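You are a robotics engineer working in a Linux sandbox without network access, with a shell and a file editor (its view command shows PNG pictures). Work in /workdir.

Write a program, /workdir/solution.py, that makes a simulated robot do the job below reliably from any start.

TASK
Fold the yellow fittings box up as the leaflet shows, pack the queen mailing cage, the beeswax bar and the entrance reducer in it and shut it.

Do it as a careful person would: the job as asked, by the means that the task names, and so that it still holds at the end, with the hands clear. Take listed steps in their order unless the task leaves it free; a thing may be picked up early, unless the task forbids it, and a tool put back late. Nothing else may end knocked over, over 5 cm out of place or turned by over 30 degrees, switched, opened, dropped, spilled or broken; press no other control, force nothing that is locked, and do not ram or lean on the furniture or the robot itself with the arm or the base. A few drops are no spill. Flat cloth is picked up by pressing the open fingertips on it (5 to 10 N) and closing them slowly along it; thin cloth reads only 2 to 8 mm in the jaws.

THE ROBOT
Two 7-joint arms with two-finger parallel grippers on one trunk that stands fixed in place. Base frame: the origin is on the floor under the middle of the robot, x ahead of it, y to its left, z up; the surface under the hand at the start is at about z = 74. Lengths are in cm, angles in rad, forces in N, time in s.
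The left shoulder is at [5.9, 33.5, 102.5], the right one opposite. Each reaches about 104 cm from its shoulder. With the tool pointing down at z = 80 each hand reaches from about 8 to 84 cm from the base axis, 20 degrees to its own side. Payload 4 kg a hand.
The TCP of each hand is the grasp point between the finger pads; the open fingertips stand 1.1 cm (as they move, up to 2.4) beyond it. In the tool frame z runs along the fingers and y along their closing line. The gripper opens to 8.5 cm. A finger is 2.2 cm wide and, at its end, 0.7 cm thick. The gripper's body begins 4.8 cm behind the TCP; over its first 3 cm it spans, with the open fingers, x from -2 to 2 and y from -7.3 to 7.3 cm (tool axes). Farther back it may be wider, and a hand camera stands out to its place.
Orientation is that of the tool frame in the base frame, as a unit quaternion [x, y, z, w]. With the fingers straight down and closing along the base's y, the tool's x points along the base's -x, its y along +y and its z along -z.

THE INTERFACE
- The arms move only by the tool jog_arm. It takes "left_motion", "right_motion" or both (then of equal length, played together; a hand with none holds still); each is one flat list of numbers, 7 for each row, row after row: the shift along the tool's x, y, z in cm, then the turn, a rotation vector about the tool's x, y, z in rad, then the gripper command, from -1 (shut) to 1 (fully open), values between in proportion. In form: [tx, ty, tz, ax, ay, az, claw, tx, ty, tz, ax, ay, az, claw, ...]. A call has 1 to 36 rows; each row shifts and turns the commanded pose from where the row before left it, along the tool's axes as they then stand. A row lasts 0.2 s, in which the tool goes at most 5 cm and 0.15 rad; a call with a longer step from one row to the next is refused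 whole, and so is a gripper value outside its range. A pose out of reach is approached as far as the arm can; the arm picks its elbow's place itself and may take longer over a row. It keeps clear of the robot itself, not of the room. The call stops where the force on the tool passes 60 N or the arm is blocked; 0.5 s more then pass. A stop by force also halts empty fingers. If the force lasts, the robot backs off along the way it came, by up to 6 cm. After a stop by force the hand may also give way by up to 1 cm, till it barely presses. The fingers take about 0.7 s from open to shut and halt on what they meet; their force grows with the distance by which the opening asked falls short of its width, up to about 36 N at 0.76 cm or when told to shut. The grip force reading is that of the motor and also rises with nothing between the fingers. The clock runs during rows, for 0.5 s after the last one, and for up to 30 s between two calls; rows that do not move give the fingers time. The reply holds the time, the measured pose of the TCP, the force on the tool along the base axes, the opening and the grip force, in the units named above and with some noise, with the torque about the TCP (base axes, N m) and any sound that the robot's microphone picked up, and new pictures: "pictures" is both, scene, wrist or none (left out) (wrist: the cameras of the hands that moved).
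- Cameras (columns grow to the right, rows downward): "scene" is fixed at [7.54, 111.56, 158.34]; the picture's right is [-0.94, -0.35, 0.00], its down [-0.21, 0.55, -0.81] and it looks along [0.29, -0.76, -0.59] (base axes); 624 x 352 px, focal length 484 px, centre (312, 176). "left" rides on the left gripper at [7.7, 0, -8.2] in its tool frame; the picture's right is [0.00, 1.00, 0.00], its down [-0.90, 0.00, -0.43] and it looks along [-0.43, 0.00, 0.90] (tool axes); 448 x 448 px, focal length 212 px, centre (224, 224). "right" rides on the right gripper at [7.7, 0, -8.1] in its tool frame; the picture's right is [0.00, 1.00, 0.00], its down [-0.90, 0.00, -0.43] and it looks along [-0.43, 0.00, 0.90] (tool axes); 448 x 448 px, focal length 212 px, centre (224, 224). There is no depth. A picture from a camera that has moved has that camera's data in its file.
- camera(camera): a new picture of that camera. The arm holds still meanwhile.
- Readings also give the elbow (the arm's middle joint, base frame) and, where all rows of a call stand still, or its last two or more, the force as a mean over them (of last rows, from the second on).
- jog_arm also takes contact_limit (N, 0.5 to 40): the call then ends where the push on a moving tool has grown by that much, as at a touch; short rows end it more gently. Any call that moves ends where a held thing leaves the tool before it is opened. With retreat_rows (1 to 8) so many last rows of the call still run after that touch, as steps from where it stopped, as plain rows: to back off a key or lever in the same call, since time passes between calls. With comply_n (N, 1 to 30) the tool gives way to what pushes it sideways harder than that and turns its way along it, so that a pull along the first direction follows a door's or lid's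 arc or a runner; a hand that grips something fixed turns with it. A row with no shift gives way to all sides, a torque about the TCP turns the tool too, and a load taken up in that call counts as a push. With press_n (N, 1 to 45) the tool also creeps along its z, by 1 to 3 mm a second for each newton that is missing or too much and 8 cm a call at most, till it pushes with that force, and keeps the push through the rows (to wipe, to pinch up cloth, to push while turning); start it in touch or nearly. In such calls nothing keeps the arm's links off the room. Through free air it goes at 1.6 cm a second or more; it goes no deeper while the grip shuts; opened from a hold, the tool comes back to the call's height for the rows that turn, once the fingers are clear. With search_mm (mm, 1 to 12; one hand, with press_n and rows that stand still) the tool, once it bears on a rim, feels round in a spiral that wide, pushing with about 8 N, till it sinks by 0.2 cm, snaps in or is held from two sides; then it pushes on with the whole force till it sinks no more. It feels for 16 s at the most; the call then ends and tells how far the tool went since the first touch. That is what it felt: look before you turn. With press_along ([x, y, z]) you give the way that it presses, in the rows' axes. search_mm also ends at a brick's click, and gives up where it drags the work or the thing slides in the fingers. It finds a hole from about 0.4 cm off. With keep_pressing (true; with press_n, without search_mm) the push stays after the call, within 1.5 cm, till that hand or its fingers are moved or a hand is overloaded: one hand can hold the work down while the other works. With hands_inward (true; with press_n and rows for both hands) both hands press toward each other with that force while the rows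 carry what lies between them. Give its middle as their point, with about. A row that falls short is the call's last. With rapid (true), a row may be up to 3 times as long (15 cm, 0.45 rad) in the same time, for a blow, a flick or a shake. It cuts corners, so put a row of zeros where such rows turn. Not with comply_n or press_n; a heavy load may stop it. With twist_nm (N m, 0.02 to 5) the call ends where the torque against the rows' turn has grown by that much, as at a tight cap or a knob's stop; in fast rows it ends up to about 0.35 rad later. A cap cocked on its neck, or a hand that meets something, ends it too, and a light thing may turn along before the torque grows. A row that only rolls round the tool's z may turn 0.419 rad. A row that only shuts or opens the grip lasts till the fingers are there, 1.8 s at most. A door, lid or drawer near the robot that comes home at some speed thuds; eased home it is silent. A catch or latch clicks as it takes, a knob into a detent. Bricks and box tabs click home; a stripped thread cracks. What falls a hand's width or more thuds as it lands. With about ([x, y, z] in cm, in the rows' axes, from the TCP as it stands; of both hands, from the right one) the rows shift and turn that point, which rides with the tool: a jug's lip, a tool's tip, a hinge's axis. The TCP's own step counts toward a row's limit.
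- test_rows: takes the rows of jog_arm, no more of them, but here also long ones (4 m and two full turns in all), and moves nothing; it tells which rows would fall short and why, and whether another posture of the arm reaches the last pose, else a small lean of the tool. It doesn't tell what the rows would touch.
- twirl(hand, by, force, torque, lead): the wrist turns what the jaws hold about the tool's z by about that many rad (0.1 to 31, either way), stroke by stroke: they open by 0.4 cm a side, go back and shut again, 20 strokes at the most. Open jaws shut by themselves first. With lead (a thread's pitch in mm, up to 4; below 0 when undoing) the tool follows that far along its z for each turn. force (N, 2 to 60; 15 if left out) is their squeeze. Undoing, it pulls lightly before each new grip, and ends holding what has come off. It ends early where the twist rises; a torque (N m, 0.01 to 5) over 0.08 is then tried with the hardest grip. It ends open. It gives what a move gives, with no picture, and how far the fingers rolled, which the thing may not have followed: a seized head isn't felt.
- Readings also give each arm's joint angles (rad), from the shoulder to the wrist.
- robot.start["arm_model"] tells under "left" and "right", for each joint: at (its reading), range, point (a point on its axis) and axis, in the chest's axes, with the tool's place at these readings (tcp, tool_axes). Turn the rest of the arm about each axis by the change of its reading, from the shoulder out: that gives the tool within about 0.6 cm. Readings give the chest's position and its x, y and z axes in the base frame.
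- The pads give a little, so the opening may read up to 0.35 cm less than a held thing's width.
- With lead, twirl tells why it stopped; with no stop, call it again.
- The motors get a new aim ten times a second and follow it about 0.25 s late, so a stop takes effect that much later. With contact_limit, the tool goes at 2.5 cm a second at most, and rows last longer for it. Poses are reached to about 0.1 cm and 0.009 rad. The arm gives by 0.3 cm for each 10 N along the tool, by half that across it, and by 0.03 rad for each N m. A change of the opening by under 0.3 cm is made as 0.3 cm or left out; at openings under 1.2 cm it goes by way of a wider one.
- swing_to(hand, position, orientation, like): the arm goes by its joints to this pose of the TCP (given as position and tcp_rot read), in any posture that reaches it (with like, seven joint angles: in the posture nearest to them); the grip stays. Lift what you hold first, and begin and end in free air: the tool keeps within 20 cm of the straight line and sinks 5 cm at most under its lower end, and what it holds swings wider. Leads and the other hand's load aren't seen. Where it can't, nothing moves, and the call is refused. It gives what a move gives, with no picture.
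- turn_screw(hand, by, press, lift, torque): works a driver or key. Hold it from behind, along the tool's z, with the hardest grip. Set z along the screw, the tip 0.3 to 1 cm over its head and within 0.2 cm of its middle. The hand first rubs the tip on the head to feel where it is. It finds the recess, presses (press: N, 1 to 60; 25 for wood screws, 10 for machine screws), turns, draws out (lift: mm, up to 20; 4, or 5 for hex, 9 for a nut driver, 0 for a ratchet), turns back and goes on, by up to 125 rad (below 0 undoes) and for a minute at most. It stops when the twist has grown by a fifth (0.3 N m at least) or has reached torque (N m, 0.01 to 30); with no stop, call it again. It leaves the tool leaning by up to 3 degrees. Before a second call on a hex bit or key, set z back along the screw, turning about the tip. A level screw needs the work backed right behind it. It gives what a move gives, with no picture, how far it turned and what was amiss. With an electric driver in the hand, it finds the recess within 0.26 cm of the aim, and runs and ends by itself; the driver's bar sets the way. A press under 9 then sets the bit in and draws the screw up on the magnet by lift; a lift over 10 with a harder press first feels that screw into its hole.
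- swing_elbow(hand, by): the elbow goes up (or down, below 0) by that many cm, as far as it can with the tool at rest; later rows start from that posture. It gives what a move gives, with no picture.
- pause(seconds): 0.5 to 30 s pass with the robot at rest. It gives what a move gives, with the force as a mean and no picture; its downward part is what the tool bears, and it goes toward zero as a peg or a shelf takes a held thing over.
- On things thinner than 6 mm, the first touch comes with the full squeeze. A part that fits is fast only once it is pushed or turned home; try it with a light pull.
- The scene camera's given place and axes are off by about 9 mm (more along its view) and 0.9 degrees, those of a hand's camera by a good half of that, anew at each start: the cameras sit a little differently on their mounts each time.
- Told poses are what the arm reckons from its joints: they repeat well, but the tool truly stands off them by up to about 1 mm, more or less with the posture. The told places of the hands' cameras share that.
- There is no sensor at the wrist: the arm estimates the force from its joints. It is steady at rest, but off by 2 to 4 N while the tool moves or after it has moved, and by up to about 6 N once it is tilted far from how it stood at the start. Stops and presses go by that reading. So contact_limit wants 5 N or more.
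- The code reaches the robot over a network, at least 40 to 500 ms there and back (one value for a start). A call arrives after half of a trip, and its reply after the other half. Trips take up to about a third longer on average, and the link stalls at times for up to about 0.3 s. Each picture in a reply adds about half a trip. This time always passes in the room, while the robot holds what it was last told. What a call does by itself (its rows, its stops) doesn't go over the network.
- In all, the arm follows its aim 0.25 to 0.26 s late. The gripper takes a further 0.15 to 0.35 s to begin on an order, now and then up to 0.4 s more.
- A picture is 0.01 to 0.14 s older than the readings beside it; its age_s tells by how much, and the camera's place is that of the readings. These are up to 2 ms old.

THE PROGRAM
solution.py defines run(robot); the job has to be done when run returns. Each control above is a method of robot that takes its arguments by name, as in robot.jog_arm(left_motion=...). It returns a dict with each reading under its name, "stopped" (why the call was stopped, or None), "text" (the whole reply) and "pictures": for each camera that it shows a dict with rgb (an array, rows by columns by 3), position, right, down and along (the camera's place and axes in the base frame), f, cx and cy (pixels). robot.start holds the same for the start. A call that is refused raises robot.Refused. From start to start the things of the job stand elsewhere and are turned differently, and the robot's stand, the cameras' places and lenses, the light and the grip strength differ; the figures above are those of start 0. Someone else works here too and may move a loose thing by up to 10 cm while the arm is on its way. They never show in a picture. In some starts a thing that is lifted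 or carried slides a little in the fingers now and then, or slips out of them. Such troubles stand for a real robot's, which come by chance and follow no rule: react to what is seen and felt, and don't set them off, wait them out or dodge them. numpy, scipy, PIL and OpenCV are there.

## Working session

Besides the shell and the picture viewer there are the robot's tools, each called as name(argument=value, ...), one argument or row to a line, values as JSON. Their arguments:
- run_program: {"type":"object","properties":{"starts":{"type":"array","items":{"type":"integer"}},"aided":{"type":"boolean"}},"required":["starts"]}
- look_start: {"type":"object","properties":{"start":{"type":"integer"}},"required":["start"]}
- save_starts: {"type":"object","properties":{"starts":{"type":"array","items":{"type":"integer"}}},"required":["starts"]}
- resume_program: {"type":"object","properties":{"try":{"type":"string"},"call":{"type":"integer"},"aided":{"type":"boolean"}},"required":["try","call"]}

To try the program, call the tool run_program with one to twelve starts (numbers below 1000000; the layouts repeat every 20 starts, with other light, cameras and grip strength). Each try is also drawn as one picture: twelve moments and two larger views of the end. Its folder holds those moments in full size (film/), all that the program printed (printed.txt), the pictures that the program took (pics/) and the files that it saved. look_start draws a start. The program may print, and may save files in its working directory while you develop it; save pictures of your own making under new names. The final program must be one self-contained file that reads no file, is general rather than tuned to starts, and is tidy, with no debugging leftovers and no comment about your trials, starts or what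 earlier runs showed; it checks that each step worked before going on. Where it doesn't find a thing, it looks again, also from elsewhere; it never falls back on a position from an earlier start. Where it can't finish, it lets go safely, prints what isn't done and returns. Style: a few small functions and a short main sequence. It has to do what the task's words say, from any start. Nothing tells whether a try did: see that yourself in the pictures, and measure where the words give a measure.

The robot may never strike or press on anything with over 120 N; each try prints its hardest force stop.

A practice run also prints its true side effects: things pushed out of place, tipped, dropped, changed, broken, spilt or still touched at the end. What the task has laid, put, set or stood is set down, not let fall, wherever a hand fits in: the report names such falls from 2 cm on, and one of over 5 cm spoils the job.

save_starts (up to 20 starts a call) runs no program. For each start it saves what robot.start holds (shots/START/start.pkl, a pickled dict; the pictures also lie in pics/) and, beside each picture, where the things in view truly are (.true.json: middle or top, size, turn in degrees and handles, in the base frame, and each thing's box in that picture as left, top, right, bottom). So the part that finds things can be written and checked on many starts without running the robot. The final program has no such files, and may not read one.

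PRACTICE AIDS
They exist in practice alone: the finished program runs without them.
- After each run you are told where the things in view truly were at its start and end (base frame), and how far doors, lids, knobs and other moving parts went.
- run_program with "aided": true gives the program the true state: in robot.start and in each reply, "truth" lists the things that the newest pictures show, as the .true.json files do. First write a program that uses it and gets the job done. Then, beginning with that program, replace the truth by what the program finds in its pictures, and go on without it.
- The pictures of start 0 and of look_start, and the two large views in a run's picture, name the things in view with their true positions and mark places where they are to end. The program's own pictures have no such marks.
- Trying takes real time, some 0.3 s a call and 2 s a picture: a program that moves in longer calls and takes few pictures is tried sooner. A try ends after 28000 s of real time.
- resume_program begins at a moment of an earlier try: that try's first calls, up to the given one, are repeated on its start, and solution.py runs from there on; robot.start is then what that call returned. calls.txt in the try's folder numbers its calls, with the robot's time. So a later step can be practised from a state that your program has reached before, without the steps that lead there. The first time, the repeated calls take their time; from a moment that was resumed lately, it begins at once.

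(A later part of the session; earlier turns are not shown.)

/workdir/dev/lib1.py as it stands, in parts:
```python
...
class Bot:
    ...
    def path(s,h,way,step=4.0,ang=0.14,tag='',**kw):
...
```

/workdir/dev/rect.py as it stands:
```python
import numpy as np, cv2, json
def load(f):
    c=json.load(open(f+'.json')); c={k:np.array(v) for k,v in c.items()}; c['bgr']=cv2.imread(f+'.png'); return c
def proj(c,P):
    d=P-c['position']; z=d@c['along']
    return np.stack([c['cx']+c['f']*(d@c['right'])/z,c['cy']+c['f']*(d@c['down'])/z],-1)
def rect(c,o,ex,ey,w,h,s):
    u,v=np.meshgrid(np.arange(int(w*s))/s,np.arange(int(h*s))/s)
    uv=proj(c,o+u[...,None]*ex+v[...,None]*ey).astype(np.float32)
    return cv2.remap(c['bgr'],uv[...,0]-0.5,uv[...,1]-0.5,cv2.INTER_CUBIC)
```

run_program(
  starts=[4],
)

```text
start 4: the program ran to its end; ended at 37 s after 27 calls; force stops 0; side effects: none; picture: runs/011_start4/film.png
truly, at the start (base frame, cm): yellow fittings box middle [47.4, 15.6, 74.1], turned -6.0 degrees; queen mailing cage middle [33.2, -6.2, 75.0], turned -26.0 degrees; yellow fittings box inside top [47.5, 15.8, 74.3], turned -6.0 degrees; beeswax bar middle [46.7, -16.1, 74.9], turned -89.0 degrees; entrance reducer middle [60.6, -15.0, 74.9], turned -58.0 degrees; yellow fittings box back wall middle [48.4, 25.6, 74.1], turned to -0.0 degrees (shut 90.0, open 0.0); yellow fittings box right back ear middle [59.4, 24.5, 74.1], turned to 0.0 degrees (shut 90.0, open 0.0); yellow fittings box lid middle [49.4, 35.1, 74.1], turned to 0.0 degrees (shut 90.0, open 0.0); yellow fittings box right lid wing middle [59.4, 34.5, 74.1], turned to 0.0 degrees (shut 90.0, open 0.0); fittings box leaflet middle [75.2, 34.6, 87.3], turned -77.0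 degrees; yellow fittings box right side middle [58.5, 14.5, 74.1], turned to 0.0 degrees (shut 90.0, open 0.0); yellow fittings box left back ear middle [37.4, 26.7, 74.1], turned to 0.0 degrees (shut 90.0, open 0.0); yellow fittings box left lid wing middle [39.4, 36.4, 74.1], turned to 0.0 degrees (shut 90.0, open 0.0); yellow fittings box lid flap middle [50.3, 44.2, 74.1], turned to 0.0 degrees (shut 90.0, open 0.0); yellow fittings box inner wall middle [45.9, 0.2, 74.1], turned to 0.0 degrees (shut 90.0, open 0.0); yellow fittings box left side middle [36.4, 16.7, 74.1], turned to 0.0 degrees (shut 90.0, open 0.0)
truly, at the end (base frame, cm): yellow fittings box middle [47.4, 15.6, 74.1], turned -6.0 degrees; queen mailing cage middle [33.2, -6.2, 75.0], turned -26.0 degrees; yellow fittings box inside top [47.5, 15.8, 74.3], turned -6.0 degrees; beeswax bar middle [46.7, -16.1, 74.9], turned -89.0 degrees; entrance reducer middle [60.6, -15.0, 74.9], turned -58.0 degrees; yellow fittings box back wall middle [48.4, 25.6, 74.1], turned to -0.0 degrees (shut 90.0, open 0.0); yellow fittings box left side middle [36.4, 16.7, 74.1], turned to 0.0 degrees (shut 90.0, open 0.0); yellow fittings box left back ear middle [37.4, 26.7, 74.1], turned to 0.0 degrees (shut 90.0, open 0.0); yellow fittings box front wall middle [46.5, 5.6, 74.1], turned to -0.0 degrees (shut 90.0, open 0.0); yellow fittings box right side middle [58.5, 14.5, 74.1], turned to 0.0 degrees (shut 90.0, open 0.0); yellow fittings box right back ear middle [59.4, 24.5, 74.1], turned to 0.0 degrees (shut 90.0, open 0.0); yellow fittings box lid middle [49.4, 35.1, 74.1], turned to 0.0 degrees (shut 90.0, open 0.0); yellow fittings box left front ear middle [35.4, 6.5, 74.1], turned to -0.0 degrees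 (shut 90.0, open 0.0); yellow fittings box wall top middle [46.2, 2.9, 74.1], turned to -0.0 degrees (shut 90.0, open 0.0); yellow fittings box left lid wing middle [39.4, 36.4, 74.1], turned to 0.0 degrees (shut 90.0, open 0.0); yellow fittings box inner wall middle [45.9, 0.2, 74.1], turned to 0.0 degrees (shut 90.0, open 0.0)
truly, parts that move: yellow fittings box back wall turns from 90 (shut) to 0 (open) degrees: -0 at the start, -0 to -0 on the way, -0 at the end; yellow fittings box right back ear turns from 90 (shut) to 0 (open) degrees: 0 at the start, 0 to 0 on the way, 0 at the end; yellow fittings box lid turns from 90 (shut) to 0 (open) degrees: 0 at the start, 0 to 0 on the way, 0 at the end; yellow fittings box right lid wing turns from 90 (shut) to 0 (open) degrees: 0 at the start, 0 to 0 on the way, 0 at the end; yellow fittings box right side turns from 90 (shut) to 0 (open) degrees: 0 at the start, 0 to 0 on the way, 0 at the end; yellow fittings box left back ear turns from 90 (shut) to 0 (open) degrees: 0 at the start, 0 to 0 on the way, 0 at the end; yellow fittings box left lid wing turns from 90 (shut) to 0 (open) degrees: 0 at the start, 0 to 0 on the way, 0 at the end; yellow fittings box lid flap turns from 90 (shut) to 0 (open) degrees: 0 at the start, 0 to 0 on the way, 0 at the end
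```

```bash
cd /workdir; dev/l; python3 - <<'E'
import sys,glob,pickle; sys.path.insert(0,'dev')
from rect import *
out=pickle.load(open(sorted(glob.glob('runs/*/hand.pkl'))[-1],'rb'))
ims=[]
s=22
for yaw,w,(p,R),c in out[:4]:
    c['bgr']=np.clip(255*(c['rgb'][...,::-1]/255.)**0.55,0,255).astype(np.uint8)
    im=rect(c,p+np.array([-10,0,24]),np.array([1,0,0.]),np.array([0,0,-1.]),20,28,s)
    for k in range(0,28,2):
        cv2.line(im,(0,k*s),(20*s,k*s),(0,255,0) if k==24 else (200,200,200),1); cv2.putText(im,str(k-24),(0,k*s-2),0,0.4,(255,255,0),1)
    for k in range(0,20,2): cv2.line(im,(k*s,0),(k*s,28*s),(0,255,0) if k==10 else (200,200,200),1)
    ims.append(im)
cv2.imwrite('pics/hand.png',np.hstack(ims))
E
```

```text
6 look r at [45.04 -8.57 27.84] err [ 0.04 -0.57 -0.16] 0.083 F [ 1.1 -0.6  0.3] w 8.51  
9 left l at [45.01 20.02 21.02] err [0.01 0.02 0.02] 0.003 F [-3.4  1.1 -1.7] w 0.0  
12 left l at [45.01 20.02 21.02] err [0.01 0.02 0.02] 0.003 F [-3.4  1.1 -1.6] w 3.0  
15 left l at [45.01 20.02 21.02] err [0.01 0.02 0.02] 0.003 F [-3.5  1.  -1.6] w 8.51  
18 left l at [45.05 19.96 21.07] err [ 0.05 -0.04  0.07] 0.005 F [ 0.2  1.6 -1. ] w 0.0  
22 left l at [44.99 20.04 21.06] err [-0.01  0.04  0.06] 0.004 F [-2.5  2.2 -0.2] w 0.0  
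```

View /workdir/pics/hand.png

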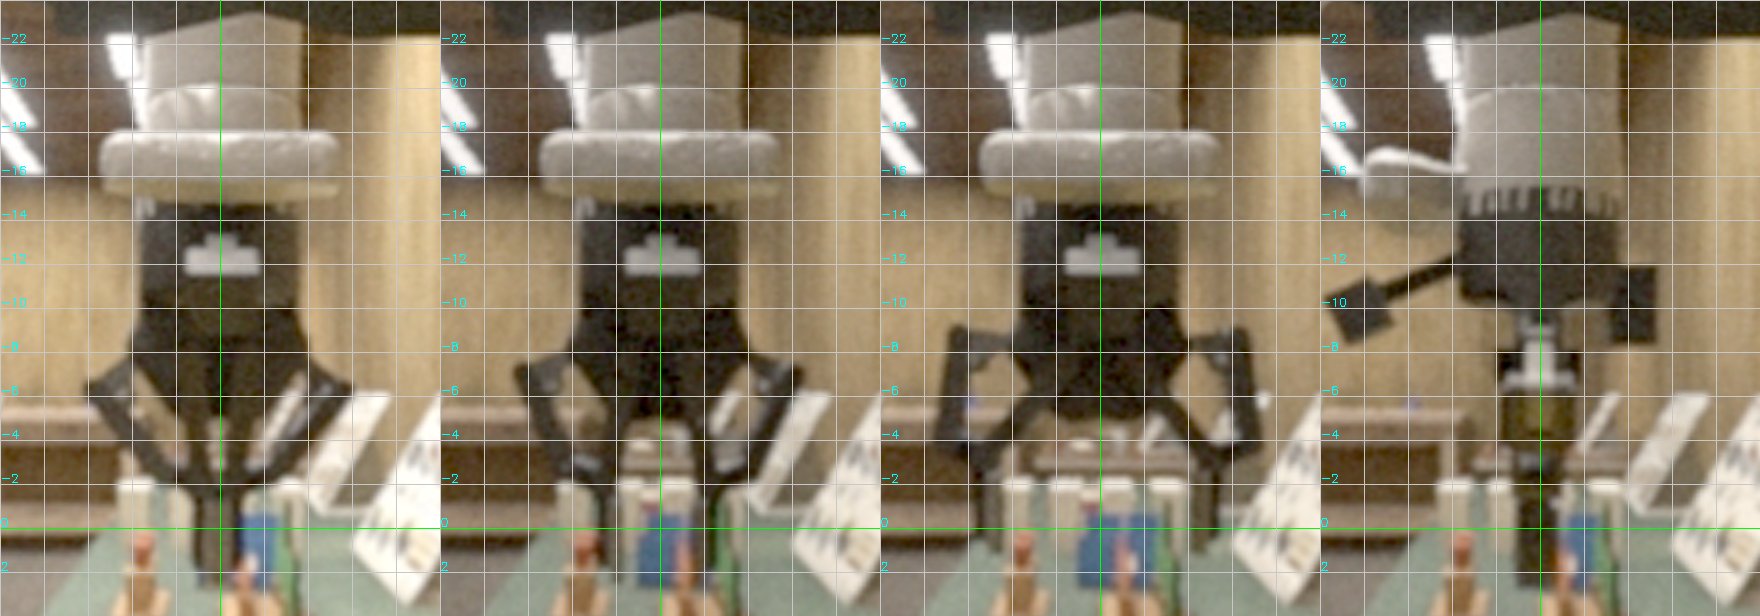

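```bash
cd /workdir; python3 - <<'E'
import sys,json; sys.path.insert(0,'dev')
from rect import *
s=3.4
ims=[]
for i in range(20):
    acc=np.zeros((int(100*s),int(110*s),3),np.uint8)
    for cam in ('scene','right','left'):
        c=load(f'shots/{i}/pics/000_{cam}')
        if cam!='scene': c['bgr'][268:]=0
        im=rect(c,np.array([100,65,74.]),np.array([0,-1.,0]),np.array([-1.,0,0]),110,100,s)
        m=cv2.erode((im.max(2)>0).astype(np.uint8),np.ones((3,3)))>0
        acc[m]=im[m]
    for x in range(0,101,20): cv2.line(acc,(0,int((100-x)*s)),(400,int((100-x)*s)),(255,255,255),1); cv2.putText(acc,str(x),(0,int((100-x)*s)-2),0,0.35,(255,255,0),1)
    for y in range(-40,61,20): cv2.line(acc,(int((65-y)*s),0),(int((65-y)*s),400),(255,255,255) if y else (0,0,255),1)
    cv2.putText(acc,str(i),(330,20),0,0.7,(0,255,255),2)
    ims.append(acc)
cv2.imwrite('pics/layouts.png',np.vstack([np.hstack(ims[k:k+5]) for k in range(0,20,5)]))
E
```

```text
(no output)
```

View /workdir/pics/layouts.png

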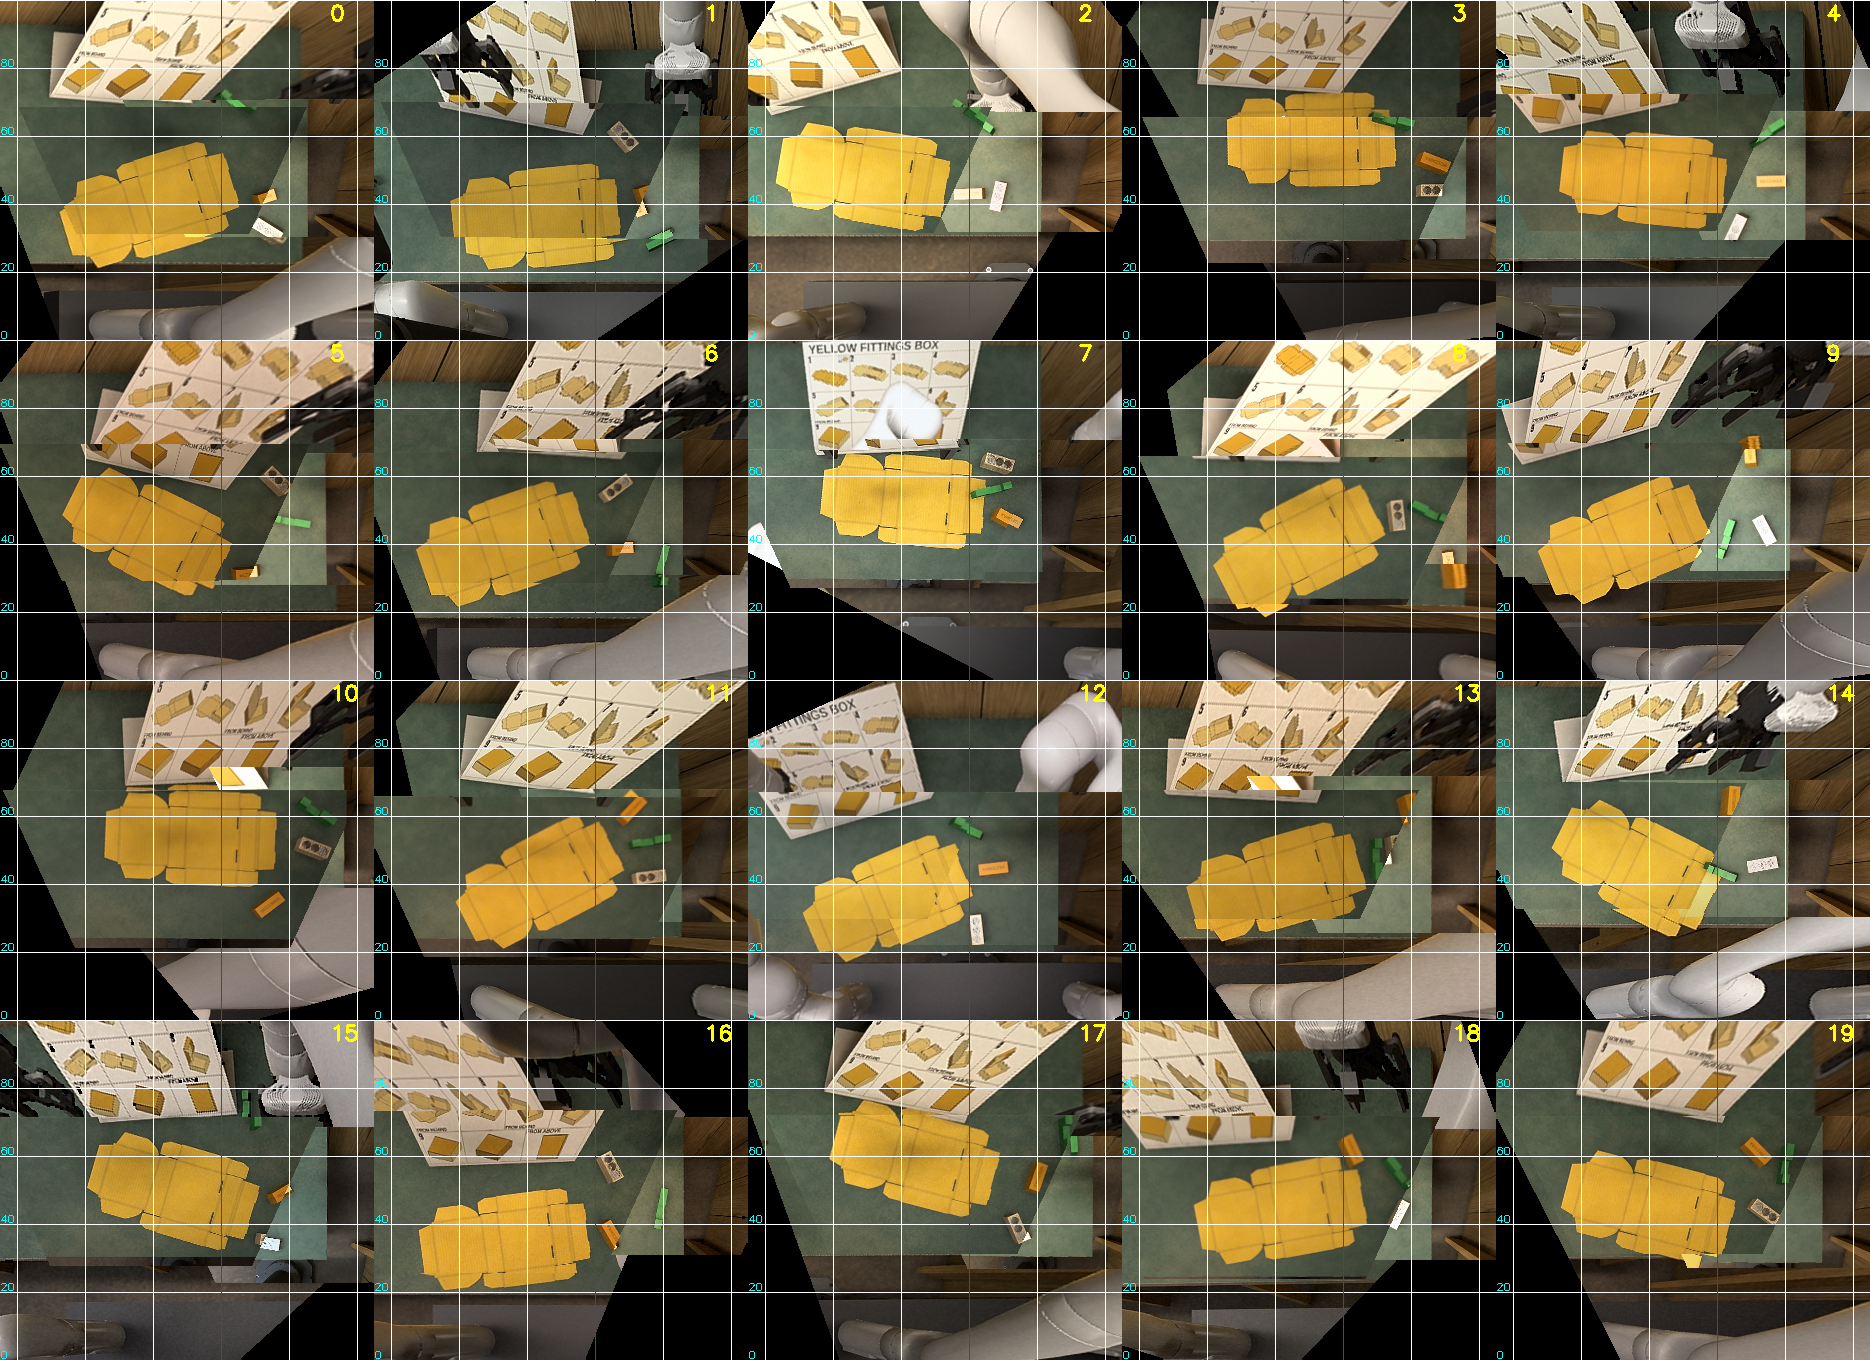

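```bash
cd /workdir; cat > dev/lib2.py <<'E'
import numpy as np, cv2, pickle
from scipy.spatial.transform import Rotation as Rot
np.set_printoptions(precision=2, suppress=True, linewidth=160)
L,R='left','right'
HANDS=(L,R)
def unit(v):
    v=np.asarray(v,float); return v/np.linalg.norm(v)
def rot(axis,deg): return Rot.from_rotvec(unit(axis)*np.radians(deg)).as_matrix()
def rz(d): return rot([0,0,1],d)
DOWN=np.diag([-1.,1,-1])
def ext(w): return float(np.interp(w,[0,1,2.13,4.24,6.44,7.5,8.52],[2.38,2.4,2.39,2.23,1.76,1.45,1.07]))
def log(*a):
    with open('log.txt','a') as f: print(*a,file=f)
def att(yaw,lu=0,lv=0):
    "tool attitude: yaw, and lean of the wrist towards +u / +v, degrees"
    return Rot.from_rotvec(np.radians([-lv,lu,0])).as_matrix()@rz(yaw)@DOWN
def sin(a): return np.sin(np.radians(a))
def cos(a): return np.cos(np.radians(a))
SHORT={'left side':'nS','right side':'fS','left front ear':'nFE','right front ear':'fFE','left back ear':'nBE','right back ear':'fBE','front wall':'FW','wall top':'WT','inner wall':'IW','back wall':'BW','lid':'LID','lid flap':'FL','left lid wing':'nW','right lid wing':'fW'}
class Bot:
    def __init__(s,robot):
        s.r=robot; s.last=robot.start
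        s.cmd={h:s.pose(h) for h in HANDS}
        s.w={h:s.last[h+'_grip_width'] for h in HANDS}
        s.truth={}; s.note(); s.n=0; s.O=np.array([0,0,74.]); s.B=np.eye(3); s.yaw0=0
    def loc(s,p): return s.B.T@(np.array(p)-s.O)
    def note(s):
        s.new=[]
        for t in s.last.get('truth',[]) or []:
            n=t['name'].replace('yellow fittings box','').strip() or 'box'; s.truth[n]=t; s.new.append(n)
    def pose(s,h):
        return np.array(s.last[h+'_position'],float),Rot.from_quat(s.last[h+'_tcp_rot']).as_matrix()
    def rows(s,h,way,step,ang):
        p0,R0=s.cmd[h]; out=[]
        for p,Q,w in way:
            rv=Rot.from_matrix(R0.T@Q).as_rotvec()
            n=int(max(1,np.ceil(np.linalg.norm(p-p0)/step),np.ceil(np.linalg.norm(rv)/ang)))
            out+=[(p0+(p-p0)*k/n,R0@Rot.from_rotvec(rv*k/n).as_matrix(),w) for k in range(1,n+1)]
            p0,R0=p,Q
        return out
    def flat(s,h,poses):
        p0,R0=s.cmd[h]; out=[]
        for p,Q,w in poses:
            out+=[*(R0.T@(p-p0)),*Rot.from_matrix(R0.T@Q).as_rotvec(),np.clip(w/4.26-1,-1,1)]; p0,R0=p,Q
        return [float(v) for v in out]
    def path(s,h,way,step=4.0,ang=0.14,tag='',show=None,**kw):
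        poses=s.rows(h,way,step,ang); text=''
        while poses:
            part,poses=poses[:36],poses[36:]
            k=dict(kw)
            if show and not poses: k['pictures']=show
            s.last=s.r.jog_arm(**{h+'_motion':s.flat(h,part)},**k); s.n+=1
            s.cmd[h]=part[-1][:2]; s.w[h]=part[-1][2]
            st=s.last['stopped']
            if 'click' in s.last['text'].lower() or 'sound' in s.last['text'].lower() or 'heard' in s.last['text'].lower(): log('   TEXT',[l for l in s.last['text'].split('\n') if 'click' in l.lower() or 'sound' in l.lower() or 'heard' in l.lower()])
            if st:
                row=int(st.split('row ')[1].split()[0].strip(':,')) if 'row ' in st else len(part)
                row=min(row,len(part))
                if 'held thing left' in st:
                    log('   (held left, row %d)'%row, st[60:200]); s.cmd[h]=s.pose(h); poses=s.rows(h,part[row-1:]+poses,step,ang); continue
                s.cmd[h]=(s.pose(h)[0],part[row-1][1]) if 'as was asked' in st else s.pose(h)
                if 'as was asked' not in st: log('   STOP',st)
                break
        q,Q=s.pose(h); p,Rc=s.cmd[h]
        if tag: log(s.n,tag,h[0],'tip',s.loc(q+Q[:,2]*ext(s.last[h+'_grip_width'])),'err',s.B.T@(q-p),'%.3f'%Rot.from_matrix(Q.T@Rc).magnitude(),'F',np.round(s.B.T@s.last[h+'_force'],1),'w',s.last[h+'_grip_width'],'touch' if s.last['stopped'] else '')
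        if 'press_n' in kw: s.cmd[h]=(q,Rc)
        s.note()
        if show: s.state()
        return s.last
    def sync(s,look=None):
        if look: s.last=s.r.camera(camera=look); s.note()
        t=s.truth['box']
        A=[];Bp=[]
        for n,q in (('box',(0,0)),('back wall',(0,7.65)),('front wall',(0,-7.65)),('left side',(-8.65,0)),('right side',(8.65,0)),('lid',(0,12.46)),('lid flap',(0,26.75))):
            if n in s.new and (n not in('lid','lid flap') or abs(s.truth['back wall']['now'])<2):
                A.append(q); Bp.append(s.truth[n]['centre' if n=='box' else 'pivot'][:2])
        A=np.array(A,float);Bp=np.array(Bp); yaw=t['yaw']
        if len(A)>2:
            a=A-A.mean(0); c=Bp-Bp.mean(0); yaw=np.degrees(np.arctan2((a[:,0]*c[:,1]-a[:,1]*c[:,0]).sum(),(a*c).sum()))
        s.yaw0=yaw; s.B=rz(yaw); s.O=np.array([*(Bp.mean(0)-s.B[:2,:2]@A.mean(0)),74.]) if len(A) else np.array([*t['centre'][:2],74.])
        log('  sync',s.O,'%.1f'%yaw,len(A))
    def tip(s,p,A,w,off=(0,0,0)):
        Rw=s.B@A
        return (s.O+s.B@np.array(p,float)-Rw@(np.array(off,float)+[0,0,ext(w)]),Rw,w)
    def state(s,tag=''):
        t=s.truth['box']
        log('      ',tag,'box',np.round(s.loc(t['centre']),1),t['yaw'],t['tilt'],' '.join('%s=%.0f'%(SHORT[n],s.truth[n]['now']) for n in SHORT if n in s.new and abs(s.truth[n]['now'])>0.9))
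    def yaw(s,h):
        x=s.cmd[h][1]; z=x[:,2]; ax=np.cross(z,[0,0,-1]); a=np.arcsin(np.clip(np.linalg.norm(ax),0,1))
        x=Rot.from_rotvec(ax/(np.linalg.norm(ax)+1e-9)*a).as_matrix()@x[:,0]
        y=np.degrees(np.arctan2(-x[1],-x[0]))
        q7=np.degrees(s.last[h+'_joint angles'][6])
        guess=(139-q7) if h==L else -(143-q7)
        return y+360*np.round((guess-y)/360)
    def travel(s,h,goal,yaw,height=14,**kw):
        "up, across with the wrist turned the way its joint allows, and down to goal"
        p0,R0=s.cmd[h]; p1,R1,w=goal; y0=s.yaw(h); y1=yaw+s.yaw0
        T0=Rot.from_matrix(R0@(rz(y0)@DOWN).T).as_rotvec(); T1=Rot.from_matrix(R1@(rz(y1)@DOWN).T).as_rotvec()
        a=np.array([*p0[:2],max(p0[2],74+height)]); c=np.array([*p1[:2],max(p1[2],74+height)])
        way=[(a,R0,s.w[h])]
        n=int(max(abs(y1-y0)/7.5,np.linalg.norm(c-a)/4,1))+1
        for k in range(1,n+1):
            f=k/n; way.append((a+(c-a)*f,Rot.from_rotvec(T0+(T1-T0)*f).as_matrix()@rz(y0+(y1-y0)*f)@DOWN,w))
        r=s.path(h,way+[goal],ang=0.149,**kw)
        q,Q=s.pose(h)
        if np.linalg.norm(q-p1)>0.2 or Rot.from_matrix(Q.T@R1).magnitude()>0.02:
            log('  TRAVEL off',h,q-p1,Rot.from_matrix(Q.T@R1).magnitude(),s.last[h+'_joint angles'])
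            s.cmd[h]=(q,Q); r=s.path(h,[goal])
        return r
    def hold(s,h,u,v,yaw,lu=0,lv=0,w=3,force=30,z=0.3):
        A=att(yaw,lu,lv)
        s.travel(h,s.tip([u,v,z+1.5],A,w),yaw)
        s.path(h,[s.tip([u,v,-0.5],A,w)],step=.25,contact_limit=5)
        p,Q=s.cmd[h]
        s.path(h,[(p,Q,w)]*8,press_n=force,keep_pressing=True,press_along=[float(x) for x in Q.T@[0,0,-1]],tag='hold')
    def release(s,h,up=12):
        q,Q=s.pose(h); s.cmd[h]=(q,Q)
        s.path(h,[(q+[0,0,1.5],Q,s.w[h])],step=0.5)
        q2,Q2=s.pose(h); log('  release err',q2-s.cmd[h][0]); s.cmd[h]=(q2,Q2)
        s.path(h,[(q+[0,0,up],Q,s.w[h])])
    def park(s,h):
        s.travel(h,s.tip([0,30 if h==L else -26,22],att(0),s.w[h]),0)
E
cat > dev/steps.py <<'E'
def lift_flat(b,h,hinge,out,width,yaw,w=3,top=70,bite=1.35,show=None):
    hinge=np.array([*hinge,0.]); out=np.array([*out,0.]); A=att(yaw)
    off=(-1.1*np.sign(A[:,0]@out),0,0)
    T=lambda r,z:b.tip(hinge+out*r+[0,0,z],A,w,off)
    b.travel(h,T(width+1,0.8),yaw)
    b.path(h,[T(width+1,-0.6)],step=.2,contact_limit=5,tag='table')
    z0=b.loc(b.pose(h)[0])[2]-ext(w)
    b.path(h,[T(width-bite,z0)],step=.4,tag='bite')
    arc=[T((width-bite+a/70*0.4)*cos(a),z0+(width-bite+a/70*0.4)*sin(a)) for a in np.arange(10,top+1,10)]
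    b.path(h,arc,step=.8,tag='lift',show=show)
    b.path(h,[T((width+.8)*cos(top),(width+.8)*sin(top)),T(width+1.5,(width+.8)*sin(top))],step=1,show='wrist')
    return T
def sweep(T,width,a0,a1,r):
    way=[]
    for a in np.linspace(a0,a1,int(abs(a1-a0)/7)+2):
        if a<=90: way.append(T(width*cos(a)+0.15,min(r-0.2,width*sin(a)-1.3)))
        else: way.append(T(r*cos(a)+0.15*sin(a),0.15+r*sin(a)-0.15*cos(a)))
    return way
def side(b,s,over=165):
    folder,holder=(R,L) if s<0 else (L,R)
    b.hold(holder,-s*5.5,0,180 if s<0 else 0)
    yaw=0 if s<0 else 180
    T=lift_flat(b,folder,(s*8.65,0),(s,0),4.8,yaw)
    b.sync()
    b.path(folder,[T(6.3,0.8)])
    b.path(folder,sweep(T,4.8,25,over,3.5),tag='over',show='wrist')
    b.path(folder,sweep(T,4.8,over,60,3.5)+[T(5,3.3),T(5,9)],show='both')
    b.release(holder)
def ear(b,h,s,e,yaw,lean=10):
    "s: side sign, e: end sign (-1 front)"
    A=att(yaw,s*lean); w=8.5
    k=np.sign(A[:,1]@[-s,0,0])
    def P(a,c,z): # a: inward from the side plane, c: outward beyond the hinge, z along the side
        return np.array([s*(8.65-a*cos(lean)+z*sin(lean)),e*(7.32+c),0.15+z*cos(lean)+a*sin(lean)])
    F=lambda a,c,z=2.0:b.tip(P(a,c,z),A,w,(0,k*4.6,0))
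    b.travel(h,F(-2,4.2,7),yaw)
    b.path(h,[F(-2,4.2)])
    b.path(h,[F(0,4.2),F(1.5,4),F(3,3.2)],step=.8,tag='ear45',show='wrist')
    b.path(h,[F(3.9,2),F(4.1,0.5),F(4,-1),F(3.3,-2.5),F(3,-3.2)],step=.8,tag='ear135',show='wrist')
    G=lambda w,a=0.15:b.tip(P(a,-3.2,2.0),A,w)
    b.path(h,[G(7.5,0),G(6),G(4.5),G(3),G(2),G(1.2),G(1.2),G(1.2)],tag='pinch',show='wrist')
    b.path(h,[G(3),G(5),G(7),G(8.5,0),F(4.1,-1),F(4.1,1.8),F(4.1,1.8,8)],tag='free',show='wrist')
E
cat > dev/mk <<'E'
#!/bin/bash
cd /workdir; cat dev/lib2.py dev/steps.py > solution.py; cat >> solution.py
E
chmod +x dev/mk; dev/mk <<'E'
def run(robot):
    b=Bot(robot); b.sync()
    side(b,-1); b.park(R); b.sync()
    b.park(L)
    side(b,1); b.park(R); b.sync('left')
    b.hold(L,0,5,180,lv=25,w=1)
    ear(b,R,-1,-1,-90)
    b.sync()
    ear(b,R,1,-1,-90)
    b.state()
E
```

```text
(no output)
```

run_program(
  starts=[4],
  aided=true,
)

```text
start 4: the program crashed; ended at 91 s after 36 calls; force stops 0; side effects: none; picture: runs/012_start4/film.png
truly, at the start (base frame, cm): yellow fittings box middle [47.4, 15.6, 74.1], turned -6.0 degrees; queen mailing cage middle [33.2, -6.2, 75.0], turned -26.0 degrees; yellow fittings box inside top [47.5, 15.8, 74.3], turned -6.0 degrees; beeswax bar middle [46.7, -16.1, 74.9], turned -89.0 degrees; entrance reducer middle [60.6, -15.0, 74.9], turned -58.0 degrees; yellow fittings box back wall middle [48.4, 25.6, 74.1], turned to -0.0 degrees (shut 90.0, open 0.0); yellow fittings box right back ear middle [59.4, 24.5, 74.1], turned to 0.0 degrees (shut 90.0, open 0.0); yellow fittings box lid middle [49.4, 35.1, 74.1], turned to 0.0 degrees (shut 90.0, open 0.0); yellow fittings box right lid wing middle [59.4, 34.5, 74.1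], turned to 0.0 degrees (shut 90.0, open 0.0); fittings box leaflet middle [75.2, 34.6, 87.3], turned -77.0 degrees; yellow fittings box right side middle [58.5, 14.5, 74.1], turned to 0.0 degrees (shut 90.0, open 0.0); yellow fittings box left back ear middle [37.4, 26.7, 74.1], turned to 0.0 degrees (shut 90.0, open 0.0); yellow fittings box left lid wing middle [39.4, 36.4, 74.1], turned to 0.0 degrees (shut 90.0, open 0.0); yellow fittings box lid flap middle [50.3, 44.2, 74.1], turned to 0.0 degrees (shut 90.0, open 0.0); yellow fittings box inner wall middle [45.9, 0.2, 74.1], turned to 0.0 degrees (shut 90.0, open 0.0); yellow fittings box left side middle [36.4, 16.7, 74.1], turned to 0.0 degrees (shut 90.0, open 0.0)
truly, at the end (base frame, cm): yellow fittings box middle [48.0, 15.8, 74.1], turned -6.0 degrees; queen mailing cage middle [33.2, -6.2, 75.0], turned -26.0 degrees; yellow fittings box inside top [48.0, 15.9, 74.3], turned -6.0 degrees; beeswax bar middle [46.7, -16.1, 74.9], turned -89.0 degrees; entrance reducer middle [60.6, -15.0, 74.9], turned -58.0 degrees; yellow fittings box right side middle [57.2, 14.9, 76.5], turned to 75.8 degrees (shut 90.0, open 0.0); yellow fittings box right back ear middle [58.5, 24.8, 76.4], turned to -7.5 degrees (shut 90.0, open 0.0); yellow fittings box right front ear middle [56.5, 4.7, 76.4], turned to -7.5 degrees (shut 90.0, open 0.0); yellow fittings box back wall middle [48.9, 25.8, 74.2], turned to 0.0 degrees (shut 90.0, open 0.0); yellow fittings box front wall middle [47.0, 5.7, 74.2], turned to 0.0 degrees (shut 90.0, open 0.0); yellow fittings box wall top middle [46.7, 3.0, 74.2], turned to -0.0 degrees (shut 90.0, open 0.0); yellow fittings box right lid wing middle [59.9, 34.7, 74.2], turned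 to 0.0 degrees (shut 90.0, open 0.0); fittings box leaflet middle [75.2, 34.6, 87.3], turned -77.0 degrees; yellow fittings box inner wall middle [46.5, 0.3, 74.2], turned to -0.0 degrees (shut 90.0, open 0.0); yellow fittings box left side middle [38.8, 16.7, 76.5], turned to 76.2 degrees (shut 90.0, open 0.0); yellow fittings box lid middle [49.8, 35.3, 74.2], turned to -0.0 degrees (shut 90.0, open 0.0)
truly, parts that move: yellow fittings box back wall turns from 90 (shut) to 0 (open) degrees: -0 at the start, -0 to 0.1 on the way, 0 at the end; yellow fittings box right back ear turns from 90 (shut) to 0 (open) degrees: 0 at the start, -16.1 to 0.1 on the way, -7.5 at the end; yellow fittings box lid turns from 90 (shut) to 0 (open) degrees: 0 at the start, -0.1 to 0 on the way, -0 at the end; yellow fittings box right lid wing turns from 90 (shut) to 0 (open) degrees: 0 at the start, 0 to 0 on the way, 0 at the end; yellow fittings box right side turns from 90 (shut) to 0 (open) degrees: 0 at the start, 0 to 143 on the way, 75.8 at the end; yellow fittings box left back ear turns from 90 (shut) to 0 (open) degrees: 0 at the start, -20.4 to 0.1 on the way, -11.2 at the end; yellow fittings box left lid wing turns from 90 (shut) to 0 (open) degrees: 0 at the start, 0 to 0 on the way, -0 at the end; yellow fittings box lid flap turns from 90 (shut) to 0 (open) degrees: 0 at the start, 0 to 0 on the way, -0 at the end
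Traceback (most recent call last):
  File "solution.py", line 170, in run
    b.hold(L,0,5,180,lv=25,w=1)
    ~~~~~~^^^^^^^^^^^^^^^^^^^^^
  File "solution.py", line 112, in hold
    s.travel(h,s.tip([u,v,z+1.5],A,w),yaw)
    ~~~~~~~~^^^^^^^^^^^^^^^^^^^^^^^^^^^^^^
  File "solution.py", line 97, in travel
    p0,R0=s.cmd[h]; p1,R1,w=goal; y0=s.yaw(h); y1=yaw+s.yaw0
                                     ~~~~~^^^
  File "solution.py", line 92, in yaw
    q7=np.degrees(s.last[h+'_joint angles'][6])
                  ~~~~~~^^^^^^^^^^^^^^^^^^^
KeyError: 'left_joint angles'
```

```bash
cd /workdir; dev/l
```

```text
  sync [47.44 15.61 74.  ] -5.7 6
3 hold l tip [ 5.54 -0.05  0.28] err [ 0.   -0.11 -0.11] 0.005 F [-8.8  2.3 30.3] w 3.19 
5 table r tip [-15.66  -0.     0.04] err [0. 0. 0.] 0.003 F [ 0.9 -1.2  0. ] w 3.0 touch
6 bite r tip [-14.1    0.08   0.09] err [-0.87  0.08  0.05] 0.017 F [-10.9  -1.8   2.6] w 3.04 
7 lift r tip [-11.77   0.08   4.12] err [-0.67  0.09  0.46] 0.017 F [-11.5  -3.    8.2] w 3.08 
        box [ 0.6 -0.1  0.1] -6.0 0 nS=25
  sync [48.01 15.52 74.  ] -5.6 6
10 over r tip [-6.94  0.11  2.25] err [-0.51  0.12  1.03] 0.009 F [-12.1  -7.   16.8] w 3.25 
        box [-0.  -0.   0.1] -6.0 0 nS=145 nFE=-20 nBE=-20
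   (held left, row 12) ; the commanded pose is now the measured one
        box [-0.  -0.   0.1] -6.0 0 nS=76 nFE=-11 nBE=-11
   (held left, row 3) the commanded pose is now the measured one
  release err [ 0.03 -0.06 -0.05]
  sync [48.01 15.52 74.  ] -5.6 6
  TRAVEL off left [0.05 0.09 0.2 ] 0.005214487706114788 [-0.925, 0.705, -1.182, 1.492, 0.654, 1.381, 2.95]
21 hold r tip [-5.47  0.1   0.22] err [ 0.01  0.13 -0.12] 0.008 F [-4.8 -9.6 29.7] w 3.33 
  TRAVEL off left [-0.1   0.01 -0.18] 0.008669839329813803 [0.215, 0.997, -0.215, 1.196, 0.218, 0.979, -0.358]
24 table l tip [15.55 -0.03  0.07] err [0. 0. 0.] 0.008 F [-1.8  0.2  0.6] w 2.96 touch
25 bite l tip [14.46  0.27  0.49] err [1.17 0.26 0.42] 0.038 F [14.8  0.9 -2.6] w 2.96 
26 lift l tip [11.83  0.26  4.46] err [0.7  0.25 0.76] 0.028 F [7.9 1.4 7.5] w 3.0 
        box [-0.1  0.3  0.1] -5.0 0 nS=76 fS=30 nFE=-11 nBE=-11
  sync [47.92 15.77 74.  ] -5.6 6
29 over l tip [7.18 0.02 2.3 ] err [0.72 0.01 1.1 ] 0.024 F [ 3.5  1.8 17.8] w 3.08 
        box [-0.   0.   0.1] -5.0 0 nS=76 fS=143 nFE=-11 fFE=-16 nBE=-11 fBE=-16
        box [0.1 0.  0.1] -6.0 0 nS=76 fS=76 nFE=-11 fFE=-8 nBE=-11 fBE=-8
  release err [ 0.   -0.09 -1.45]
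   (held left, row 3)  the commanded pose is now the measured one
  TRAVEL off right [-0.05 -0.04 -0.28] 0.005397269743048697 [0.764, 0.408, 0.351, 1.58, -0.15, 1.178, 2.66]
  sync [47.96 15.78 74.  ] -5.6 6
```

```bash
cd /workdir; python3 - <<'E'
s=open('dev/lib2.py').read()
s=s.replace("if look: s.last=s.r.camera(camera=look); s.note()","if look: s.last={**s.last,**s.r.camera(camera=look)}; s.note()")
s=s.replace("""            s.cmd[h]=(q,Q); r=s.path(h,[goal])
""","""            s.cmd[h]=(q,Q); r=s.path(h,[goal])
        else: s.cmd[h]=(p1+0.5*(q-p1),R1)
""").replace("""        q2,Q2=s.pose(h); log('  release err',q2-s.cmd[h][0]); s.cmd[h]=(q2,Q2)
        s.path(h,[(q+[0,0,up],Q,s.w[h])])
""","""        s.path(h,[(q+[0,0,up],Q,s.w[h])]); s.cmd[h]=s.pose(h)
""").replace("log('   (held left, row %d)'%row, st[60:200]); ","")
open('dev/lib2.py','w').write(s)
E
dev/mk <<'E'
def run(robot):
    b=Bot(robot); b.sync(L)
    b.hold(L,0,5,180,lv=25,w=1)
    ear(b,R,-1,-1,-90)
    b.sync()
    ear(b,R,1,-1,-90)
    b.state()
E
tail -2 runs/012*/calls.txt
```

```text
35 91.2 s jog_arm
36 91.3 s camera
```

resume_program(
  try="012_start4",
  call=35,
  aided=true,
)

```text
start 4: the program ran to its end; ended at 130 s after 16 calls; force stops 0; side effects: kit box is still touched; picture: runs/013_start4/film.png
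truly, at the start (base frame, cm): yellow fittings box middle [47.4, 15.6, 74.1], turned -6.0 degrees; queen mailing cage middle [33.2, -6.2, 75.0], turned -26.0 degrees; yellow fittings box inside top [47.5, 15.8, 74.3], turned -6.0 degrees; beeswax bar middle [46.7, -16.1, 74.9], turned -89.0 degrees; entrance reducer middle [60.6, -15.0, 74.9], turned -58.0 degrees; yellow fittings box back wall middle [48.4, 25.6, 74.1], turned to -0.0 degrees (shut 90.0, open 0.0); yellow fittings box right back ear middle [59.4, 24.5, 74.1], turned to 0.0 degrees (shut 90.0, open 0.0); yellow fittings box lid middle [49.4, 35.1, 74.1], turned to 0.0 degrees (shut 90.0, open 0.0); yellow fittings box right lid wing middle [59.4, 34.5, 74.1], turned to 0.0 degrees (shut 90.0, open 0.0); fittings box leaflet middle [75.2, 34.6, 87.3], turned -77.0 degrees; yellow fittings box right side middle [58.5, 14.5, 74.1], turned to 0.0 degrees (shut 90.0, open 0.0); yellow fittings box left back ear middle [37.4, 26.7, 74.1], turned to 0.0 degrees (shut 90.0, open 0.0); yellow fittings box left lid wing middle [39.4, 36.4, 74.1], turned to 0.0 degrees (shut 90.0, open 0.0); yellow fittings box lid flap middle [50.3, 44.2, 74.1], turned to 0.0 degrees (shut 90.0, open 0.0); yellow fittings box inner wall middle [45.9, 0.2, 74.1], turned to 0.0 degrees (shut 90.0, open 0.0); yellow fittings box left side middle [36.4, 16.7, 74.1], turned to 0.0 degrees (shut 90.0, open 0.0)
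truly, at the end (base frame, cm): yellow fittings box middle [48.3, 15.2, 74.1], turned -5.0 degrees; queen mailing cage middle [33.2, -6.2, 75.0], turned -26.0 degrees; yellow fittings box inside top [48.3, 15.4, 74.3], turned -5.0 degrees; beeswax bar middle [46.7, -16.1, 74.9], turned -89.0 degrees; entrance reducer middle [60.6, -15.0, 74.9], turned -58.0 degrees; yellow fittings box back wall middle [49.2, 25.3, 74.2], turned to 0.3 degrees (shut 90.0, open 0.0); yellow fittings box right front ear middle [54.3, 7.4, 77.4], turned to 92.0 degrees (shut 90.0, open 0.0); yellow fittings box left back ear middle [39.3, 26.1, 76.2], turned to -11.2 degrees (shut 90.0, open 0.0); yellow fittings box right back ear middle [59.0, 24.2, 76.3], turned to -7.5 degrees (shut 90.0, open 0.0); yellow fittings box right side middle [57.7, 14.3, 76.4], turned to 70.6 degrees (shut 90.0, open 0.0); yellow fittings box left side middle [38.8, 16.1, 76.4], turned to 68.3 degrees (shut 90.0, open 0.0); yellow fittings box lid middle [50.2, 34.8, 74.2], turned to -0.3 degrees (shut 90.0, open 0.0); yellow fittings box front wall middle [47.3, 5.2, 74.2], turned to 0.2 degrees (shut 90.0, open 0.0); yellow fittings box wall top middle [47.1, 2.5, 74.2], turned to -0.0 degrees (shut 90.0, open 0.0); yellow fittings box inner wall middle [46.8, -0.2, 74.2], turned to -0.0 degrees (shut 90.0, open 0.0); yellow fittings box left front ear middle [40.8, 8.7, 77.5], turned to 92.9 degrees (shut 90.0, open 0.0)
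truly, parts that move: yellow fittings box back wall turns from 90 (shut) to 0 (open) degrees: -0 at the start, -0 to 0.3 on the way, 0.3 at the end; yellow fittings box right back ear turns from 90 (shut) to 0 (open) degrees: 0 at the start, -16.1 to 0.1 on the way, -7.5 at the end; yellow fittings box lid turns from 90 (shut) to 0 (open) degrees: 0 at the start, -0.3 to 0 on the way, -0.3 at the end; yellow fittings box right lid wing turns from 90 (shut) to 0 (open) degrees: 0 at the start, 0 to 0 on the way, 0 at the end; yellow fittings box right side turns from 90 (shut) to 0 (open) degrees: 0 at the start, 0 to 143 on the way, 70.6 at the end; yellow fittings box left back ear turns from 90 (shut) to 0 (open) degrees: 0 at the start, -20.4 to 0.1 on the way, -11.2 at the end; yellow fittings box left lid wing turns from 90 (shut) to 0 (open) degrees: 0 at the start, 0 to 0 on the way, 0 at the end; yellow fittings box lid flap turns from 90 (shut) to 0 (open) degrees: 0 at the start, 0 to 0 on the way, -0 at the end
```

```bash
cd /workdir; dev/l
```

```text
  sync [47.96 15.78 74.  ] -5.6 6
3 hold l tip [0.16 5.4  0.01] err [ 0.26  0.45 -0.75] 0.006 F [-8.1  8.4 31. ] w 1.37 
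6 ear45 r tip [-10.56 -10.6    1.94] err [ 0.02 -0.07  0.1 ] 0.003 F [-1.2 -1.8 -0.7] w 8.51 
        box [ 0.3 -0.5  0.1] -5.0 0 nS=87 fS=76 nFE=61 nBE=-11 fBE=-8
7 ear135 r tip [-10.59  -4.13   1.88] err [-0.02 -0.    0.04] 0.002 F [1.3 0.  1.2] w 8.51 
        box [ 0.3 -0.5  0.1] -5.0 0 nS=74 fS=76 nFE=153 nBE=-11 fBE=-8
8 pinch r tip [-8.81 -4.1   2.21] err [0.03 0.02 0.06] 0.005 F [ 0.9 -1.9 -0.6] w 1.23 
        box [ 0.3 -0.5  0.1] -5.0 0 nS=72 fS=76 nFE=172 nBE=-11 fBE=-8
9 free r tip [-10.53  -9.09   7.95] err [-0.    0.03  0.02] 0.003 F [ 0.4 -0.5  0.4] w 8.47 
        box [ 0.3 -0.5  0.1] -5.0 0 nS=68 fS=76 nFE=93 nBE=-11 fBE=-8
  sync [48.22 15.3  74.  ] -5.4 6
12 ear45 r tip [ 10.59 -10.53   1.83] err [ 0.02 -0.01  0.01] 0.002 F [ 2.6 -3.4 -0.5] w 8.44 
        box [-0.  -0.   0.1] -6.0 0 nS=68 fS=85 nFE=93 fFE=58 nBE=-11 fBE=-8
13 ear135 r tip [10.51 -4.08  1.78] err [-0.06  0.04 -0.05] 0.001 F [ 2.2 -2.   1.3] w 8.47 
        box [-0.  -0.   0.1] -6.0 0 nS=68 fS=75 nFE=93 fFE=148 nBE=-11 fBE=-8
14 pinch r tip [ 8.85 -4.04  2.18] err [0.   0.07 0.03] 0.002 F [ 1.8 -1.4 -0.5] w 1.04 
        box [0.1 0.  0.1] -6.0 0 nS=68 fS=77 nFE=93 fFE=171 nBE=-11 fBE=-8
15 free r tip [10.59 -9.08  7.92] err [ 0.05  0.04 -0.02] 0.003 F [ 1.8 -1.1  0.1] w 8.51 
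        box [ 0.1 -0.1  0.1] -5.0 0 nS=68 fS=71 nFE=93 fFE=92 nBE=-11 fBE=-8
        box [ 0.1 -0.1  0.1] -5.0 0 nS=68 fS=71 nFE=93 fFE=92 nBE=-11 fBE=-8
```

```bash
cd /workdir; cat >> dev/steps.py <<'E'
def front(b):
    T=lift_flat(b,R,(0,-7.65),(0,-1),10.0,-90,bite=1.2,top=60,show='both')
    b.sync()
def roll(b,yaw=0):
    A=att(yaw); k=np.sign(A[1,1])
    Fo=lambda v,z,w:b.tip([0,v,z],A,w,(0,k*(w/2+0.7),0))
    Fi=lambda v,z,w:b.tip([0,v,z],A,w,(0,k*(w/2),0))
    b.travel(R,Fo(-20,2,0),yaw)
    way=[]
    for a in range(25,91,8): way.append(Fo(-7.65-10*cos(a)-0.15,min(8,10*sin(a)-1.5),0))
    b.path(R,way[:4],tag='raise',show='both')
    b.path(R,way[4:],tag='raise',show='both')
    def C(t,d=3.2):
        return -7.65+0.67*sin(t)+d*sin(2*t)-0.15*cos(2*t),4.95+0.67*cos(t)+d*cos(2*t)+0.15*sin(2*t)
    b.path(R,[Fo(*C(t),0) for t in (0,7,15,22)],tag='t22',show='both')
    b.path(R,[Fo(*C(t),w) for t,w in ((28,2),(33,3.5),(38,5),(38,5),(38,5))],tag='t38',show='both')
    b.path(R,[Fo(C(45)[0]+.35,C(45)[1],5),Fi(*C(52),5)],tag='t52',step=.6,show='both')
    b.path(R,[Fi(*C(60),4.5)],tag='t60',step=.6,show='both')
    for t in (66,72,78,84):
        v,z=C(t); w=v+7.8
        b.path(R,[Fi(v,z,w)]*2,tag='t%d'%t,step=.6,show='wrist')
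    b.path(R,[b.tip([0,-7.33,1.8],A,0.5)]*4,tag='pinch',show='both')
    b.path(R,[b.tip([0,-7.33,1.8],A,3)]*3+[b.tip([0,-7.33,9],A,3)],tag='free',show='both')
E
dev/mk <<'E'
def run(robot):
    b=Bot(robot); b.sync(R)
    front(b); roll(b)
E
tail -2 runs/013*/calls.txt
```

```text
50 126.8 s jog_arm
51 130.3 s jog_arm
```

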